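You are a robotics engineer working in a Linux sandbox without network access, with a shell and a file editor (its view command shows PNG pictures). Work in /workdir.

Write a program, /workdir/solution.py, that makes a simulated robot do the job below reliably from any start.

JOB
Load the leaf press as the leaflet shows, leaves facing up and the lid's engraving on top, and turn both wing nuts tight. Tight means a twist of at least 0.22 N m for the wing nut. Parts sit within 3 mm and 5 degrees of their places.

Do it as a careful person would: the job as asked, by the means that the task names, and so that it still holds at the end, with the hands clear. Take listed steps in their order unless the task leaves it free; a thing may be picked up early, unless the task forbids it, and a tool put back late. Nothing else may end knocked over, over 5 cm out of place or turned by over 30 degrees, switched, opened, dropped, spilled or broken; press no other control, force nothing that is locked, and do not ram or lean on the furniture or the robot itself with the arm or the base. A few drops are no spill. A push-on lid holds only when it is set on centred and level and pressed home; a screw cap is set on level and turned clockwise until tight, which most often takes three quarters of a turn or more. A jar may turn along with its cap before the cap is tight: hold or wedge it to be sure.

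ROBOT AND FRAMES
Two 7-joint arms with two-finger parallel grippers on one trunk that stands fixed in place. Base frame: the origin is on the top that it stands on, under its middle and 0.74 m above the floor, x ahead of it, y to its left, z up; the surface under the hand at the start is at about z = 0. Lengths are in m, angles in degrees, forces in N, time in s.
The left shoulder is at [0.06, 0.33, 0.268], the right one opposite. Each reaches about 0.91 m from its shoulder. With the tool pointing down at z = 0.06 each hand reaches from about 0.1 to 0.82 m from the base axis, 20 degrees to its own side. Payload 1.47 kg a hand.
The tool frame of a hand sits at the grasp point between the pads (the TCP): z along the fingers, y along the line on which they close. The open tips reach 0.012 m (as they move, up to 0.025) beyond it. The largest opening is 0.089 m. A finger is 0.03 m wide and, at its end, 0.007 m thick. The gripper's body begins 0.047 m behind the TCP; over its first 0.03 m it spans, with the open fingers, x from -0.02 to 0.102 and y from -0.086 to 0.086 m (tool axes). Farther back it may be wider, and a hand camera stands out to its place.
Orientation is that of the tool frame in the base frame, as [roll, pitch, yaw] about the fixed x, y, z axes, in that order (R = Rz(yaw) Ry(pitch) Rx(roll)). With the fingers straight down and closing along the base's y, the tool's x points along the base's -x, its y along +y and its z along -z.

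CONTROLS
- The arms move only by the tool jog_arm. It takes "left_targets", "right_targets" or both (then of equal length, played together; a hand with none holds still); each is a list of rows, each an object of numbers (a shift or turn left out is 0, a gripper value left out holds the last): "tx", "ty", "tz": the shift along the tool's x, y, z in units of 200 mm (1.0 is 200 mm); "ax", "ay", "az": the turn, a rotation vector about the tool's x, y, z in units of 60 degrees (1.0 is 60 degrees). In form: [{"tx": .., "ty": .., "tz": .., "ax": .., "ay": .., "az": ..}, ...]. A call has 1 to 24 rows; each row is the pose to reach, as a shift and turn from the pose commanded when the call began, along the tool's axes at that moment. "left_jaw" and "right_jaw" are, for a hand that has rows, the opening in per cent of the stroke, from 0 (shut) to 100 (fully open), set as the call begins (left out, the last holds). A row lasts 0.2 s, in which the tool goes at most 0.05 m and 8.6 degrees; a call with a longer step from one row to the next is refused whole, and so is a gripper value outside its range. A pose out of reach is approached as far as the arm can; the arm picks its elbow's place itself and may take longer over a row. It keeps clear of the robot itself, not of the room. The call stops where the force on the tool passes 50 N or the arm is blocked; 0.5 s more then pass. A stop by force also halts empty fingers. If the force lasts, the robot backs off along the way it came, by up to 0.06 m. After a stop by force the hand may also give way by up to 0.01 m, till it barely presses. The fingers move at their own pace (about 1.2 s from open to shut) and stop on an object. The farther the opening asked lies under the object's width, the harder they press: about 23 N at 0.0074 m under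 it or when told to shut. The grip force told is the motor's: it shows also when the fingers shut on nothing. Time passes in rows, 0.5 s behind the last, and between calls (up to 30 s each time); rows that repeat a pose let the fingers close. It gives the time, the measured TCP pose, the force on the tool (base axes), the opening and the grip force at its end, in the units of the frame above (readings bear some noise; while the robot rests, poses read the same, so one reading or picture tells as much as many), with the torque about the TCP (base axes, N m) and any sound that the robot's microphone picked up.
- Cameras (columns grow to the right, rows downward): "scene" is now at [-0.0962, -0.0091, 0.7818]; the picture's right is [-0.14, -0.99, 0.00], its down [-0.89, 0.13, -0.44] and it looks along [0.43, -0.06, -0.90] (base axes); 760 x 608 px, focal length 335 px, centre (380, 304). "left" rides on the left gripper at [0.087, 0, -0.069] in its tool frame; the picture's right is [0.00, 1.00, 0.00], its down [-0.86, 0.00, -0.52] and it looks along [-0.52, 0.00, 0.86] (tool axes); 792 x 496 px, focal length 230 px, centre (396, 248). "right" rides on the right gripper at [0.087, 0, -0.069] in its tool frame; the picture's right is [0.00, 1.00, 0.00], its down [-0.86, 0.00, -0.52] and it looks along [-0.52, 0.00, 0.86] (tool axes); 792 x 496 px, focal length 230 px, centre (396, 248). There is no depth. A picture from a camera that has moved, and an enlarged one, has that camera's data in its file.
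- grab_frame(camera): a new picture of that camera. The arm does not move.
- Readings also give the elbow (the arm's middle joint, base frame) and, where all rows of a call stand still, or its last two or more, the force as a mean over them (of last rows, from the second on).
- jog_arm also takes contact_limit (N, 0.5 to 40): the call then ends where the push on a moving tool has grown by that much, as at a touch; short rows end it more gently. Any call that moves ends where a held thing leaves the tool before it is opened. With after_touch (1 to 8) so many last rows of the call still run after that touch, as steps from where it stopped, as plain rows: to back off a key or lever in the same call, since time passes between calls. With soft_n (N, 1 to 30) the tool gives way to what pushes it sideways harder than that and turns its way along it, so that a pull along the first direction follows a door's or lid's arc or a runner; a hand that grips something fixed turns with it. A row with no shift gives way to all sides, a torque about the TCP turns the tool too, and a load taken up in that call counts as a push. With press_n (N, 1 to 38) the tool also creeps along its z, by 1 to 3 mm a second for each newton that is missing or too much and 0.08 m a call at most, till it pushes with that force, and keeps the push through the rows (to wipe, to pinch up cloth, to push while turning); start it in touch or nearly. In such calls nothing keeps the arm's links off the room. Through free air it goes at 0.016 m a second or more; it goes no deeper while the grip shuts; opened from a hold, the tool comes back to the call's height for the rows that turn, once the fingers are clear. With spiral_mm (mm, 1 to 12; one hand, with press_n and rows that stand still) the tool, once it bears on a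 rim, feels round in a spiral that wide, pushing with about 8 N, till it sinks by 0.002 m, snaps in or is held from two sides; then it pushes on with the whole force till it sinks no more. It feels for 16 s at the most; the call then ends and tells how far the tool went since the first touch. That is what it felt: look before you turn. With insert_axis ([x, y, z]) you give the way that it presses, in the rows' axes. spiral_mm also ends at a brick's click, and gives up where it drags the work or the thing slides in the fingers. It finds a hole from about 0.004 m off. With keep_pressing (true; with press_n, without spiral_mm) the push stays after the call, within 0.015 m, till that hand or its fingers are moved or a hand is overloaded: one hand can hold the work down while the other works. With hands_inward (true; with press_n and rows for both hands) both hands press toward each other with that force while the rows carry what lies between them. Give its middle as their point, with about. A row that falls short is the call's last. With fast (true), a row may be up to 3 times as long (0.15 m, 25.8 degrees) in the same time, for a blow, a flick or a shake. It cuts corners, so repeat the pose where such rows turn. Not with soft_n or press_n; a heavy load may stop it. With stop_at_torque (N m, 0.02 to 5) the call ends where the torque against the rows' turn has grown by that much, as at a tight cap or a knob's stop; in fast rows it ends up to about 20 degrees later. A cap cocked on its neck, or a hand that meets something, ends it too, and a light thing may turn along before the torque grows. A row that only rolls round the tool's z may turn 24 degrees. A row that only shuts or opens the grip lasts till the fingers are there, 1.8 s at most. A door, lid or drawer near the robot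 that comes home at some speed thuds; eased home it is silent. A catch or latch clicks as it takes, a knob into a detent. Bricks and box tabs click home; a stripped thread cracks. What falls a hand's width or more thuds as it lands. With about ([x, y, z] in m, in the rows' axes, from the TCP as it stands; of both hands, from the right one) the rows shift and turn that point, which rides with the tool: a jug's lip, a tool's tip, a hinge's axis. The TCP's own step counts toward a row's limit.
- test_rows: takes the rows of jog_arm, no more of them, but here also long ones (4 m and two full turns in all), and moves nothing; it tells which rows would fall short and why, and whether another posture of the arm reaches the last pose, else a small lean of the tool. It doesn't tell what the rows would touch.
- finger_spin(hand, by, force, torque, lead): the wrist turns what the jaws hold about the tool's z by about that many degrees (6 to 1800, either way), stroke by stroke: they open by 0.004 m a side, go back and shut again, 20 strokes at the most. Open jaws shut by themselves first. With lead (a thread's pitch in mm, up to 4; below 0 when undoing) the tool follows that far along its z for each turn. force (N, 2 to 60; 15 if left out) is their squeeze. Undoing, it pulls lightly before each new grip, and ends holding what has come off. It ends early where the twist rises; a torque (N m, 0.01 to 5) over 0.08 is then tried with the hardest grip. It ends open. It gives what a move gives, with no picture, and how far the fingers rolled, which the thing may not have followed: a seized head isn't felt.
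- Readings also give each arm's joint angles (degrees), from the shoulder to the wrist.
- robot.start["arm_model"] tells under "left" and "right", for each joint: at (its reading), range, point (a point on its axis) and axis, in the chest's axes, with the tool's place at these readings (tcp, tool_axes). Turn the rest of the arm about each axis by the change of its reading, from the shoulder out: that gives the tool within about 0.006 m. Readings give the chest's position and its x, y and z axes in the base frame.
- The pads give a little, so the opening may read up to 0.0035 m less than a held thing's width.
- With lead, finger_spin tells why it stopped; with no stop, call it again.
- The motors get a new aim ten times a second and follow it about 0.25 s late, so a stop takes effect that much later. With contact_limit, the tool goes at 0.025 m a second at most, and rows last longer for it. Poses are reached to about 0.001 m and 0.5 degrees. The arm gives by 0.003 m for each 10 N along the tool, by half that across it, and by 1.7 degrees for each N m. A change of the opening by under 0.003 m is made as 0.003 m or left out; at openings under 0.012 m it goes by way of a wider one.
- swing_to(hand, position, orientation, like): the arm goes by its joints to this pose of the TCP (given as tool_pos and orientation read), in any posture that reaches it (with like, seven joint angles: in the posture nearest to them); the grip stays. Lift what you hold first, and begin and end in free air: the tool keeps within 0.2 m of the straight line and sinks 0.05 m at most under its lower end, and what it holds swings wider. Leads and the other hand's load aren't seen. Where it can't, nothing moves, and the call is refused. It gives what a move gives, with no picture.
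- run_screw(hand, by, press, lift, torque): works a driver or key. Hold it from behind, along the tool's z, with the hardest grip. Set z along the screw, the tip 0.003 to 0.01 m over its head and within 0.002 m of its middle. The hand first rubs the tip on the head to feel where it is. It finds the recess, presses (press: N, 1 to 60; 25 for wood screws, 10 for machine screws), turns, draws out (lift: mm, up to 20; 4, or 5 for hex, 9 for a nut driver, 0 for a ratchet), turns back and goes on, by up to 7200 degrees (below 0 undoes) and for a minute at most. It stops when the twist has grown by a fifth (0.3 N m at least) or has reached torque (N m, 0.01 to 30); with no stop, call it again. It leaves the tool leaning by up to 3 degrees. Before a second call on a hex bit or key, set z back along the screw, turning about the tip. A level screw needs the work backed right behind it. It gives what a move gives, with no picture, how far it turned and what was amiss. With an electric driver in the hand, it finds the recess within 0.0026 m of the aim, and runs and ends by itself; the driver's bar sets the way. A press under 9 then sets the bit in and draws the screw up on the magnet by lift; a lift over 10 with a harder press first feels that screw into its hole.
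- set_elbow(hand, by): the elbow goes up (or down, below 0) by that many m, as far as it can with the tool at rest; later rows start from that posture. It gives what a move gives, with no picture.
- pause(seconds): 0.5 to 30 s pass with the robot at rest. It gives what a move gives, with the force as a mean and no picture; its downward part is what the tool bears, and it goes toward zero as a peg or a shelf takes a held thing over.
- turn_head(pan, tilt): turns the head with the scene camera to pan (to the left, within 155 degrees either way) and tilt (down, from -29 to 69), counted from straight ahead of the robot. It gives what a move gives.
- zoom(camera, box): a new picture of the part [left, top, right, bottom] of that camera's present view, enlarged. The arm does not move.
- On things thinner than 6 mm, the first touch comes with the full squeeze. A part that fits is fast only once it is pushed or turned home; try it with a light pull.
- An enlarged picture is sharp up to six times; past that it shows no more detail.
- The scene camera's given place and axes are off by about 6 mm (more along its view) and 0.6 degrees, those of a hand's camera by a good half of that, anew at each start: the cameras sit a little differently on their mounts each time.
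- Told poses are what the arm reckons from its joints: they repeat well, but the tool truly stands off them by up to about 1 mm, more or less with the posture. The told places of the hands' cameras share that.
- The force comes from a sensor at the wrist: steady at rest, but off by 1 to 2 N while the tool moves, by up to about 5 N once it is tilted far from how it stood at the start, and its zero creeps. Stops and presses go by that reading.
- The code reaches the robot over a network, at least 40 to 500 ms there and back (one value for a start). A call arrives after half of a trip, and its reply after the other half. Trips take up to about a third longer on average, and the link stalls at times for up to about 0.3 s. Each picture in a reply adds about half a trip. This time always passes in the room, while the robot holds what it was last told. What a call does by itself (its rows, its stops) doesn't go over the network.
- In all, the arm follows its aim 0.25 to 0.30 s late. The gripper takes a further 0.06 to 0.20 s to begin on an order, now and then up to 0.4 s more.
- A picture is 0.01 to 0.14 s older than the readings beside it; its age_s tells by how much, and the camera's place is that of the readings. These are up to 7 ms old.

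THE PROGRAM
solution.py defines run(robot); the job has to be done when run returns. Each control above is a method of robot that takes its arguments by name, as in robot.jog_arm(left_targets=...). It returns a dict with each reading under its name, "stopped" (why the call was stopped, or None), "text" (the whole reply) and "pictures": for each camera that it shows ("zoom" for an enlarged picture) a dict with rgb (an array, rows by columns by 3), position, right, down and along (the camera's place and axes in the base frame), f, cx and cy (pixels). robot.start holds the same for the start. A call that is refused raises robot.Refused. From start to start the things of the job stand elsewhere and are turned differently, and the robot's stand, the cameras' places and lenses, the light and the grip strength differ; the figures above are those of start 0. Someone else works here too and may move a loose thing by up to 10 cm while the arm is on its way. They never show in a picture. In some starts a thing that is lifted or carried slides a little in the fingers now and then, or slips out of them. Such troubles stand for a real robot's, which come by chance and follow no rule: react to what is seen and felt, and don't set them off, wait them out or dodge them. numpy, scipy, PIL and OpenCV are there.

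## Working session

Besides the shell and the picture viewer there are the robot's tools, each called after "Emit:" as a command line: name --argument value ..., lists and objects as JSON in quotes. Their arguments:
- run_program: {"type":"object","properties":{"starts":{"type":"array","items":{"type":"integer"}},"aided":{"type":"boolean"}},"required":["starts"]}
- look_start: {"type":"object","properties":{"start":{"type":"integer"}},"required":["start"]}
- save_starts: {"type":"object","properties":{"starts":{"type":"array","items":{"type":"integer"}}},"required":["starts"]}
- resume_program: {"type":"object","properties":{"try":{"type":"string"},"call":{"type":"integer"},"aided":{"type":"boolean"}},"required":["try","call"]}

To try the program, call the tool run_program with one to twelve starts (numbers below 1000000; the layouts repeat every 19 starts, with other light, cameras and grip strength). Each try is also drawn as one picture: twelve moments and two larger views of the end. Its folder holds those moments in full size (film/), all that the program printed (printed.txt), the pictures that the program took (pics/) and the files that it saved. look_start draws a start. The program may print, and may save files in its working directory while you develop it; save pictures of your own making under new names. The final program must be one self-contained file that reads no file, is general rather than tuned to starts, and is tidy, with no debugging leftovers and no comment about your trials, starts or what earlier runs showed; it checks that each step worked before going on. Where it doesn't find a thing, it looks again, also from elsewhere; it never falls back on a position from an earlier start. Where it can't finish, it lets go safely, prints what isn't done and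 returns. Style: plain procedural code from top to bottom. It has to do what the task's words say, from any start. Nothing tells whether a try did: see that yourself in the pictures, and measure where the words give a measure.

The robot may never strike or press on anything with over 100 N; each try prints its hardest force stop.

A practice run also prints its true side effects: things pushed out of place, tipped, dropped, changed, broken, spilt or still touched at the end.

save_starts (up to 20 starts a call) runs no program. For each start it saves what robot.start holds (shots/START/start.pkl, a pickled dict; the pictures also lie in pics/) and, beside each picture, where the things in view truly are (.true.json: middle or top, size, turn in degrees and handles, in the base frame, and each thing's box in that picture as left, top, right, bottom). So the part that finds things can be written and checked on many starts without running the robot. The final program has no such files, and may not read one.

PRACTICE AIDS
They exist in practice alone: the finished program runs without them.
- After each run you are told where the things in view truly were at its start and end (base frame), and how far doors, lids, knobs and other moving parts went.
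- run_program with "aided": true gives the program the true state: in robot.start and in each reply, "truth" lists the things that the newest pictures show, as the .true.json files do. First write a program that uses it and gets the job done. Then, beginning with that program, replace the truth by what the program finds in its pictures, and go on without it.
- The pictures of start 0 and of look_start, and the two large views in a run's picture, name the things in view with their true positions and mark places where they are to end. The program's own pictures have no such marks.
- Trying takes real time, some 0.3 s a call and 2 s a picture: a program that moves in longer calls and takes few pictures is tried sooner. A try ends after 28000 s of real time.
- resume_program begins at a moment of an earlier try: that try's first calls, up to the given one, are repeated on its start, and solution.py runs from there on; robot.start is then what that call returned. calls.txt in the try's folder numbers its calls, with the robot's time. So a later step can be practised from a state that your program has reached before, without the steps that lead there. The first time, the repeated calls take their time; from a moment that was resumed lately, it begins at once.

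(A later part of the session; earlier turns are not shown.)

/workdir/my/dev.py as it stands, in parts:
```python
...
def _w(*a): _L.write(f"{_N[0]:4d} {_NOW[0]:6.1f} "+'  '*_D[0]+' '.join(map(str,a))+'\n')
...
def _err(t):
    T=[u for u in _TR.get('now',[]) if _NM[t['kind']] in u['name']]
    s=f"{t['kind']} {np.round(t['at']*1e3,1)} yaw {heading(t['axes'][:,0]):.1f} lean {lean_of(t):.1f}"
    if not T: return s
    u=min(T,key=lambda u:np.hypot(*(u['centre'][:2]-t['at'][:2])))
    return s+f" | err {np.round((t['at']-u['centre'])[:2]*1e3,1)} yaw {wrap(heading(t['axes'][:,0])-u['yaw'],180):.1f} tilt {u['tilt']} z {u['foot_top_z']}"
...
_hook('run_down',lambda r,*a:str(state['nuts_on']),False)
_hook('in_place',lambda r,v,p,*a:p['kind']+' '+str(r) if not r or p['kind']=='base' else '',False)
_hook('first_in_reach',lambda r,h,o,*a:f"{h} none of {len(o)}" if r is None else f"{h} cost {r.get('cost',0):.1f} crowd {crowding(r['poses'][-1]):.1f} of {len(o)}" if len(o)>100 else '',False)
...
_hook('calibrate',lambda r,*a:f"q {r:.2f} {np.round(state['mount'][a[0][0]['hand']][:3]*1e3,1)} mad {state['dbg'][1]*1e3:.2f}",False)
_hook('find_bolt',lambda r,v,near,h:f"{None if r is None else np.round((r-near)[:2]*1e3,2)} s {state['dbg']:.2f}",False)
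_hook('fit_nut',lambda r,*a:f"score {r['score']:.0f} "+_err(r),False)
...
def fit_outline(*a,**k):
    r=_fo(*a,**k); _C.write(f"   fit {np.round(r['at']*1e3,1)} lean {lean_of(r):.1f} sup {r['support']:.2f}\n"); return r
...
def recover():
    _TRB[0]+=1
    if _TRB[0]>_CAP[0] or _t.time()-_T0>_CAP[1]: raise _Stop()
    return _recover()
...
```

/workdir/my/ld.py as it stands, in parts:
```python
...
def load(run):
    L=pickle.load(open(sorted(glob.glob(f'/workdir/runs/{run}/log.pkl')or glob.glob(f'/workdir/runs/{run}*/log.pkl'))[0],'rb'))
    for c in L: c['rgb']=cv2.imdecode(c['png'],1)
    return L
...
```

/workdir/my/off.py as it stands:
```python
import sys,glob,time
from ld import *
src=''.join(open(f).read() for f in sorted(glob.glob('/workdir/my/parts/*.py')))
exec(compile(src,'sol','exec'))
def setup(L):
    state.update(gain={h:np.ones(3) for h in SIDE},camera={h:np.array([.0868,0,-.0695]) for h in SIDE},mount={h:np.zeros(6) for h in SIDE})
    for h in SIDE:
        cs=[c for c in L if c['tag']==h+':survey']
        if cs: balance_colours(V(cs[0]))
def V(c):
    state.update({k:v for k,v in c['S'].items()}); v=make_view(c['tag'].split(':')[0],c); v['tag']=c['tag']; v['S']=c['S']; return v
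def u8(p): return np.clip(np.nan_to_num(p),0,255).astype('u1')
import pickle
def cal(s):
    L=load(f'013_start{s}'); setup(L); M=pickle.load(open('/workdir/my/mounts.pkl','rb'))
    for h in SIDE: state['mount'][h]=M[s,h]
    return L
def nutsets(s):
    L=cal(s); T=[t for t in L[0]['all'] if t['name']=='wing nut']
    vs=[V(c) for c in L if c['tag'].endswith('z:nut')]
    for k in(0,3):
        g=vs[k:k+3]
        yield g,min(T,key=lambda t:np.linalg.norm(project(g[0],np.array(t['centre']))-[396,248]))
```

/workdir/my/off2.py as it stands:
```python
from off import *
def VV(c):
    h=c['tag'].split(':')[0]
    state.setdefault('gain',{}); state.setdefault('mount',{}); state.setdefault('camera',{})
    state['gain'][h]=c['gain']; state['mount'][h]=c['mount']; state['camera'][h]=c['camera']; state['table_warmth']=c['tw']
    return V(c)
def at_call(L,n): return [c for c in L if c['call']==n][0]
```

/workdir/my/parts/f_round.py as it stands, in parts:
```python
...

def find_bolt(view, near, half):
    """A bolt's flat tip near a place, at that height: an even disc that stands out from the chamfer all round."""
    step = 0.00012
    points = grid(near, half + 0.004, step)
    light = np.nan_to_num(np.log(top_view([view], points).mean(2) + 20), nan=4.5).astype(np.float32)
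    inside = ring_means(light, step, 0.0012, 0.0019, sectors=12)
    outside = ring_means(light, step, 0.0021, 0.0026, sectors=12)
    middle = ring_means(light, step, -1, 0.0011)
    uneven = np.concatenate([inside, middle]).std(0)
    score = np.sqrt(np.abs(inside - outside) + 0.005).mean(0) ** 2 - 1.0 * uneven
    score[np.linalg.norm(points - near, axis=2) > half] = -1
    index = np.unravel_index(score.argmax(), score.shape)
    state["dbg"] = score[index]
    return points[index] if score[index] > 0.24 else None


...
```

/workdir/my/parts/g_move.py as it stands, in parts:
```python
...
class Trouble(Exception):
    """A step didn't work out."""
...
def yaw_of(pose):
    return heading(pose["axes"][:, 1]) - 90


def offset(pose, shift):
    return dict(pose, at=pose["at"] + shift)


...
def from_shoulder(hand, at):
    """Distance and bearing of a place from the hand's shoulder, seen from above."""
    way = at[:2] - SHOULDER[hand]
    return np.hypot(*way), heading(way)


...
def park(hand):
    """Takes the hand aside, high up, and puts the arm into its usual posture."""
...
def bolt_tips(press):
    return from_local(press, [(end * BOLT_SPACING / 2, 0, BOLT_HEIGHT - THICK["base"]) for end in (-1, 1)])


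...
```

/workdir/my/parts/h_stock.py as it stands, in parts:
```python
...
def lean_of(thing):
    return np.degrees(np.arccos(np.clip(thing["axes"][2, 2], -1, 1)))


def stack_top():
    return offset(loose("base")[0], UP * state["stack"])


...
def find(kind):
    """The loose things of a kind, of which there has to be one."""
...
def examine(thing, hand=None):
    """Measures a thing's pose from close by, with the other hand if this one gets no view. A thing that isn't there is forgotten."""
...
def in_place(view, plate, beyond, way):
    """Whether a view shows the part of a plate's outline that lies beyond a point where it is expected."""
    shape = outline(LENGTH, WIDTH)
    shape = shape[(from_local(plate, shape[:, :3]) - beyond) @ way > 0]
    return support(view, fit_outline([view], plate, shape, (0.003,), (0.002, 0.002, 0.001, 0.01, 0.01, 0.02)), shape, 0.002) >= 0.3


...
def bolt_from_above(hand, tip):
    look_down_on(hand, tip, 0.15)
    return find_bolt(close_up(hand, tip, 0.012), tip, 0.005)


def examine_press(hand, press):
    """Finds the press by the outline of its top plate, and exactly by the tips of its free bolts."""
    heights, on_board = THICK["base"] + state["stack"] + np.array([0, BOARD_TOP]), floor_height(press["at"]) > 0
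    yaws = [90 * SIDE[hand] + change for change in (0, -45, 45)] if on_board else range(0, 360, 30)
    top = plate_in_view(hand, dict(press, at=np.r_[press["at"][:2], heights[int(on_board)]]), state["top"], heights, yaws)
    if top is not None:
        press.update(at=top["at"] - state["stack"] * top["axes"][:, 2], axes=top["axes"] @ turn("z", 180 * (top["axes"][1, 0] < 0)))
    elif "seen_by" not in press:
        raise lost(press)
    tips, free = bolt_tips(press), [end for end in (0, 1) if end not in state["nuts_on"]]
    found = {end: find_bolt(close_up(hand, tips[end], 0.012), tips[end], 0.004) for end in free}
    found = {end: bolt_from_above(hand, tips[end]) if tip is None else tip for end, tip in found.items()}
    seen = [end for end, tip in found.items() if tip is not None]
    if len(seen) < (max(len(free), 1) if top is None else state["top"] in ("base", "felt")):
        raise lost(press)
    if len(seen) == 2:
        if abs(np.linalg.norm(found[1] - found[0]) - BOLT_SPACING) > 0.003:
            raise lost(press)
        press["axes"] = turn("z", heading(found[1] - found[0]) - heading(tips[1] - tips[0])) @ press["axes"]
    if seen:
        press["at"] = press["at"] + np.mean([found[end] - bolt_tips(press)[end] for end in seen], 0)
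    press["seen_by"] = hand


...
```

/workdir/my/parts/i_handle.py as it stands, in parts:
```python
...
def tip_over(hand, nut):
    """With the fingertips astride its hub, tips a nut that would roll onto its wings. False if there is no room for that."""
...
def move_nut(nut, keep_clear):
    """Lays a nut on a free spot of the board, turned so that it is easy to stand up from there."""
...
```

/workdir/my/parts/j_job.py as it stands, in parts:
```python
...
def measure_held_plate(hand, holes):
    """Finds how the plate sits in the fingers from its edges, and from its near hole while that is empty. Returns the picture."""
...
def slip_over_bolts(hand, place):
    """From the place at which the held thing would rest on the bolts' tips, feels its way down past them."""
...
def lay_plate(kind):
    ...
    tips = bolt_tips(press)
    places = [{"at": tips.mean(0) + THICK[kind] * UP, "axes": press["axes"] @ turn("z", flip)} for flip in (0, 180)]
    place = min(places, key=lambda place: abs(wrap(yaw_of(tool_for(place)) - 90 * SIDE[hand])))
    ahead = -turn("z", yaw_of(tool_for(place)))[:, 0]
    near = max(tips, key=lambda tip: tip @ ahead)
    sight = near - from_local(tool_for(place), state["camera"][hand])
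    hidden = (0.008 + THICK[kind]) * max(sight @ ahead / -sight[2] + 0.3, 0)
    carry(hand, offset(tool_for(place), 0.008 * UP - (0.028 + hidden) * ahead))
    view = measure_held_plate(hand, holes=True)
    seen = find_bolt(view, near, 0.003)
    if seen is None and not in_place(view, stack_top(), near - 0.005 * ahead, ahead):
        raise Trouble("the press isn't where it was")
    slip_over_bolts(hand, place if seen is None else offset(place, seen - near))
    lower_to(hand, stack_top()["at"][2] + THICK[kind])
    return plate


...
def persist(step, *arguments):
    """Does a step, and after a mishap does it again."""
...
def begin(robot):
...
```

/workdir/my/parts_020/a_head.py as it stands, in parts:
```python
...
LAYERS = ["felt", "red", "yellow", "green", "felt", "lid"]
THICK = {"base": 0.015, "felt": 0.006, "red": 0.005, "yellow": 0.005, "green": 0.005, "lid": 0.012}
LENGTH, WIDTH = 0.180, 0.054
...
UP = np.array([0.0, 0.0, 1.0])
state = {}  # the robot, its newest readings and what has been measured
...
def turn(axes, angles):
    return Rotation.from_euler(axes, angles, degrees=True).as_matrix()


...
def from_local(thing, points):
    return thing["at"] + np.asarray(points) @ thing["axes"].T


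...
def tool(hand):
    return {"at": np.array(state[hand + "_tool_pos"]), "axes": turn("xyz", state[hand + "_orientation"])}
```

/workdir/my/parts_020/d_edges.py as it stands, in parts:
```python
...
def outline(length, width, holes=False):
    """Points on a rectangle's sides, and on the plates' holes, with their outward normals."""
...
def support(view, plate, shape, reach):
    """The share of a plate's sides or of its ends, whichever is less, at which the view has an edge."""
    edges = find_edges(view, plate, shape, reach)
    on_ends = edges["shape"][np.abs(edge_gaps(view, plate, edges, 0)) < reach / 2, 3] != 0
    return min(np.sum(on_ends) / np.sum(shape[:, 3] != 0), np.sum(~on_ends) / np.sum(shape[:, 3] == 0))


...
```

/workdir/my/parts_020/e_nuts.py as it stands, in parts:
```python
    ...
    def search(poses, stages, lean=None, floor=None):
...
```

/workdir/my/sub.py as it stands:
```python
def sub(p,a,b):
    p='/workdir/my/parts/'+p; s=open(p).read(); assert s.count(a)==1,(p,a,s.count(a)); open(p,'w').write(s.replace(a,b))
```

View /workdir/my/m.png

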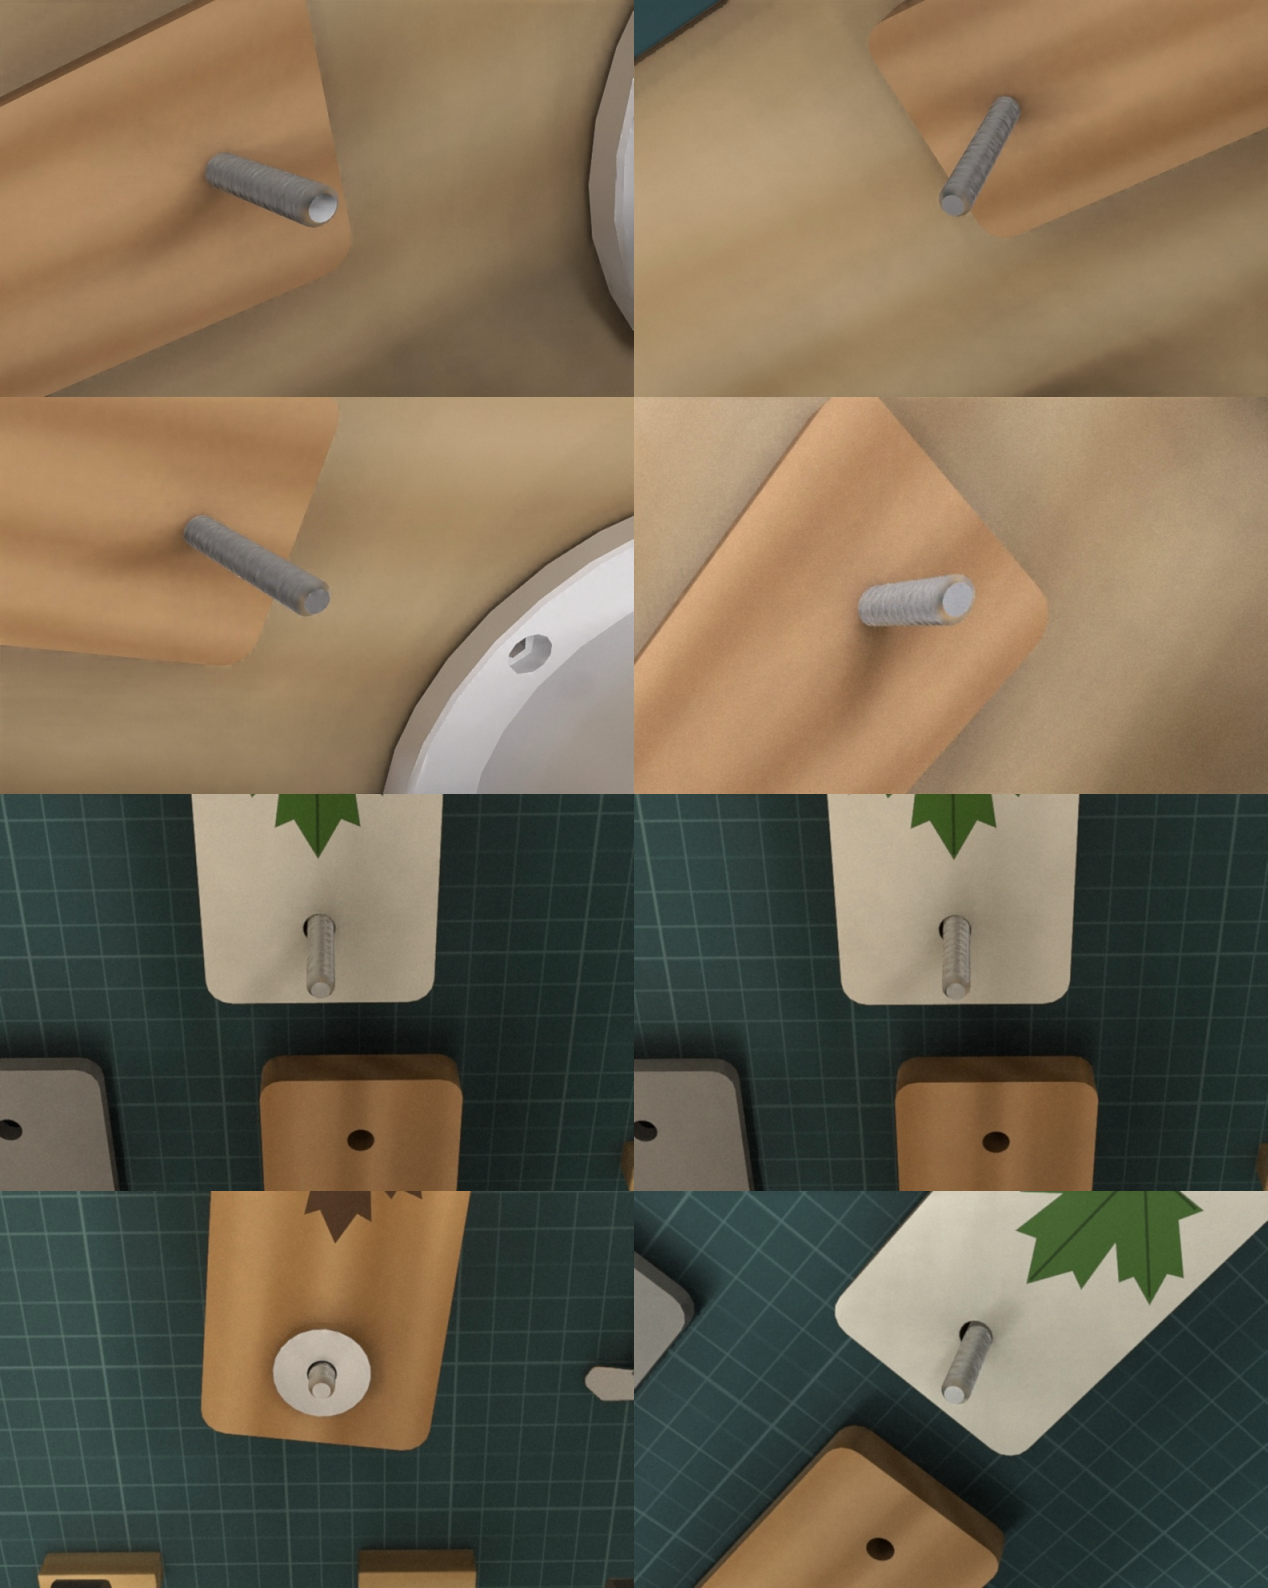

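```bash
cd /workdir/my; python - <<'E'
from sub import sub
sub('f_round.py','''    score = np.sqrt(np.abs(inside - outside) + 0.005).mean(0) ** 2 - 1.0 * uneven
    score[np.linalg.norm(points - near, axis=2) > half] = -1
''','''    distance = np.linalg.norm(points - near, axis=2)
    score = np.sqrt(np.abs(inside - outside) + 0.005).mean(0) ** 2 - uneven - np.minimum(35 * distance, 0.14) - (distance > half)
''')
sub('f_round.py','score[index] > 0.24 else None','score[index] > 0.07 else None')
sub('f_round.py','''an even disc that stands out from the chamfer all round."""''','''an even disc that stands out from the chamfer all round, the more so the farther off it is."""''')
E
cat > t24.py <<'E'
from off2 import *
import re
for s in sys.argv[1:]:
    run=f'021_start{s}'; L=load(run); T=open(f'/workdir/runs/{run}/trace.txt').read().split('\n'); out=[]; num=0
    for a,b in zip(T,T[1:]):
        m=re.search(r'> load_layer (\d)',a)
        if m: num=int(m[1])
        if 'measure_held_plate' in a and 'find_bolt' in b:
            c=at_call(L,int(a.split()[0])); v=VV(c); h=v['hand']
            tr=[t for t in c['truth'] if t['name']=='press base']
            if not tr: continue
            t=tr[0]; st=sum(THICK[k] for k in LAYERS[:num-1])
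            top={'kind':'base','at':np.r_[t['centre'][:2],0.024+st],'axes':turn('z',t['yaw'])}
            tips=bolt_tips(offset(top,-st*UP)); ahead=-turn('z',yaw_of(tool(h)))[:,0]; near=max(tips,key=lambda p:p@ahead)
            def sup(top,near):
                shape = outline(LENGTH, WIDTH); shape = shape[(from_local(top, shape[:, :3]) - (near-0.005*ahead)) @ ahead > 0]
                return support(v, fit_outline([v], top, shape, (0.003,), (0.002, 0.002, 0.001, 0.01, 0.01, 0.02)), shape, 0.002)
            R=np.random.default_rng(num); fs=[];fb=0
            for k in range(6):
                d=R.uniform(0.01,0.04)*turn('z',R.uniform(-90,90))@ahead; fs.append(sup(offset(top,d),near+d)); fb+=find_bolt(v,near+d,0.003) is not None
            find_bolt(v,near,0.003)
            out.append(f"{sup(top,near):.2f}/{state['dbg']:.2f}(f{sum(np.array(fs)>=.3)},{fb})")
    print(s,*out)
E
python t24.py 1 2 8 9 11 13 16 17 18
```

```text
1 1.00/0.70(f2,0) 1.00/0.77(f0,0) 0.00/0.63(f0,0) 1.00/0.78(f0,0) 0.00/0.52(f0,1) 0.00/0.55(f0,2) 0.00/0.69(f0,0)
2 1.00/0.46(f2,0) 1.00/0.57(f0,0) 1.00/0.56(f0,1) 0.00/0.56(f0,0) 1.00/0.54(f1,1) 0.00/0.58(f0,0)
8 1.00/0.68(f1,0) 1.00/0.66(f0,0) 1.00/0.65(f0,1) 1.00/0.70(f0,0) 0.00/0.65(f0,1) 0.00/0.69(f0,0)
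9 1.00/0.59(f2,0) 1.00/0.76(f1,0) 0.00/0.62(f0,1) 0.00/0.69(f0,0) 0.00/0.68(f0,1) 0.00/0.73(f0,0)
11 1.00/0.39(f2,0) 0.00/0.69(f0,0) 1.00/0.52(f0,1) 0.00/0.65(f0,0) 0.00/0.48(f0,1) 0.00/0.54(f0,0)
13 1.00/0.68(f2,0) 1.00/0.70(f1,0) 1.00/0.67(f0,1) 1.00/0.73(f0,0) 1.00/0.64(f1,1) 0.00/0.65(f0,0)
16 0.75/0.45(f1,0) 0.00/0.76(f0,0) 1.00/0.68(f0,1) 0.00/0.72(f0,0) 0.00/0.70(f0,1) 0.00/0.75(f0,0)
17 1.00/0.65(f2,0) 1.00/0.70(f1,0) 1.00/0.74(f0,1) 1.00/0.68(f0,0) 1.00/0.67(f1,1) 0.00/0.71(f0,0)
18 0.00/0.56(f2,0) 0.00/0.80(f0,0) 0.00/0.74(f0,0)
```

```bash
cd /workdir/my; python - <<'E'
from sub import sub
sub('f_round.py','def find_bolt(view, near, half):','def find_bolt(view, near, half, least):')
sub('f_round.py','score[index] > 0.07 else None','score[index] > least else None')
sub('h_stock.py','tip, 0.005)','tip, 0.005, 0.1)')
sub('h_stock.py','tips[end], 0.004) for','tips[end], 0.004, 0.07) for')
sub('j_job.py','''    view = measure_held_plate(hand, holes=True)
    seen = find_bolt(view, near, 0.003)
    if seen is None and not in_place(view, stack_top(), near - 0.005 * ahead, ahead):
        raise Trouble("the press isn't where it was")
    slip_over_bolts(hand, place if seen is None else offset(place, seen - near))
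''','''    seen = find_bolt(measure_held_plate(hand, holes=True), near, 0.003, 0.16)
    if seen is None:
        raise Trouble("the press isn't where it was")
    slip_over_bolts(hand, offset(place, seen - near))
''')
s=open('dev.py').read()
s=s.replace("lambda r,v,near,h:","lambda r,v,near,*h:").replace(" if not r or p['kind']=='base' else ''"," if not r else ''")
open('dev.py','w').write(s)
E
cat > res.py <<'E'

def _main(robot):
    begin(robot)
    try:
        persist(prepare,'left'); persist(prepare,'right'); persist(place_press)
        def one(k):
            nut=[n for n in find('nut') if not n.get('done')]
            if not nut: return
            nut=nut[0]; _w('NUT',_err(nut))
            in_reach = from_shoulder("left", nut["at"])[0] < 0.69
            examine(nut,'left' if in_reach else 'right')
            if 65<lean_of(nut)<105 and in_reach and tip_over('left',nut): nut['done']=1; return
            move_nut(nut,np.zeros((0,3))); nut['done']=1
        persist(one,0); persist(one,1)
        print('DONE')
    except Trouble as t: print('Stopped',t)
    recover(); park('left'); park('right')
E
./build.sh dev.py res.py
```

```text
1890 ../solution.py
```

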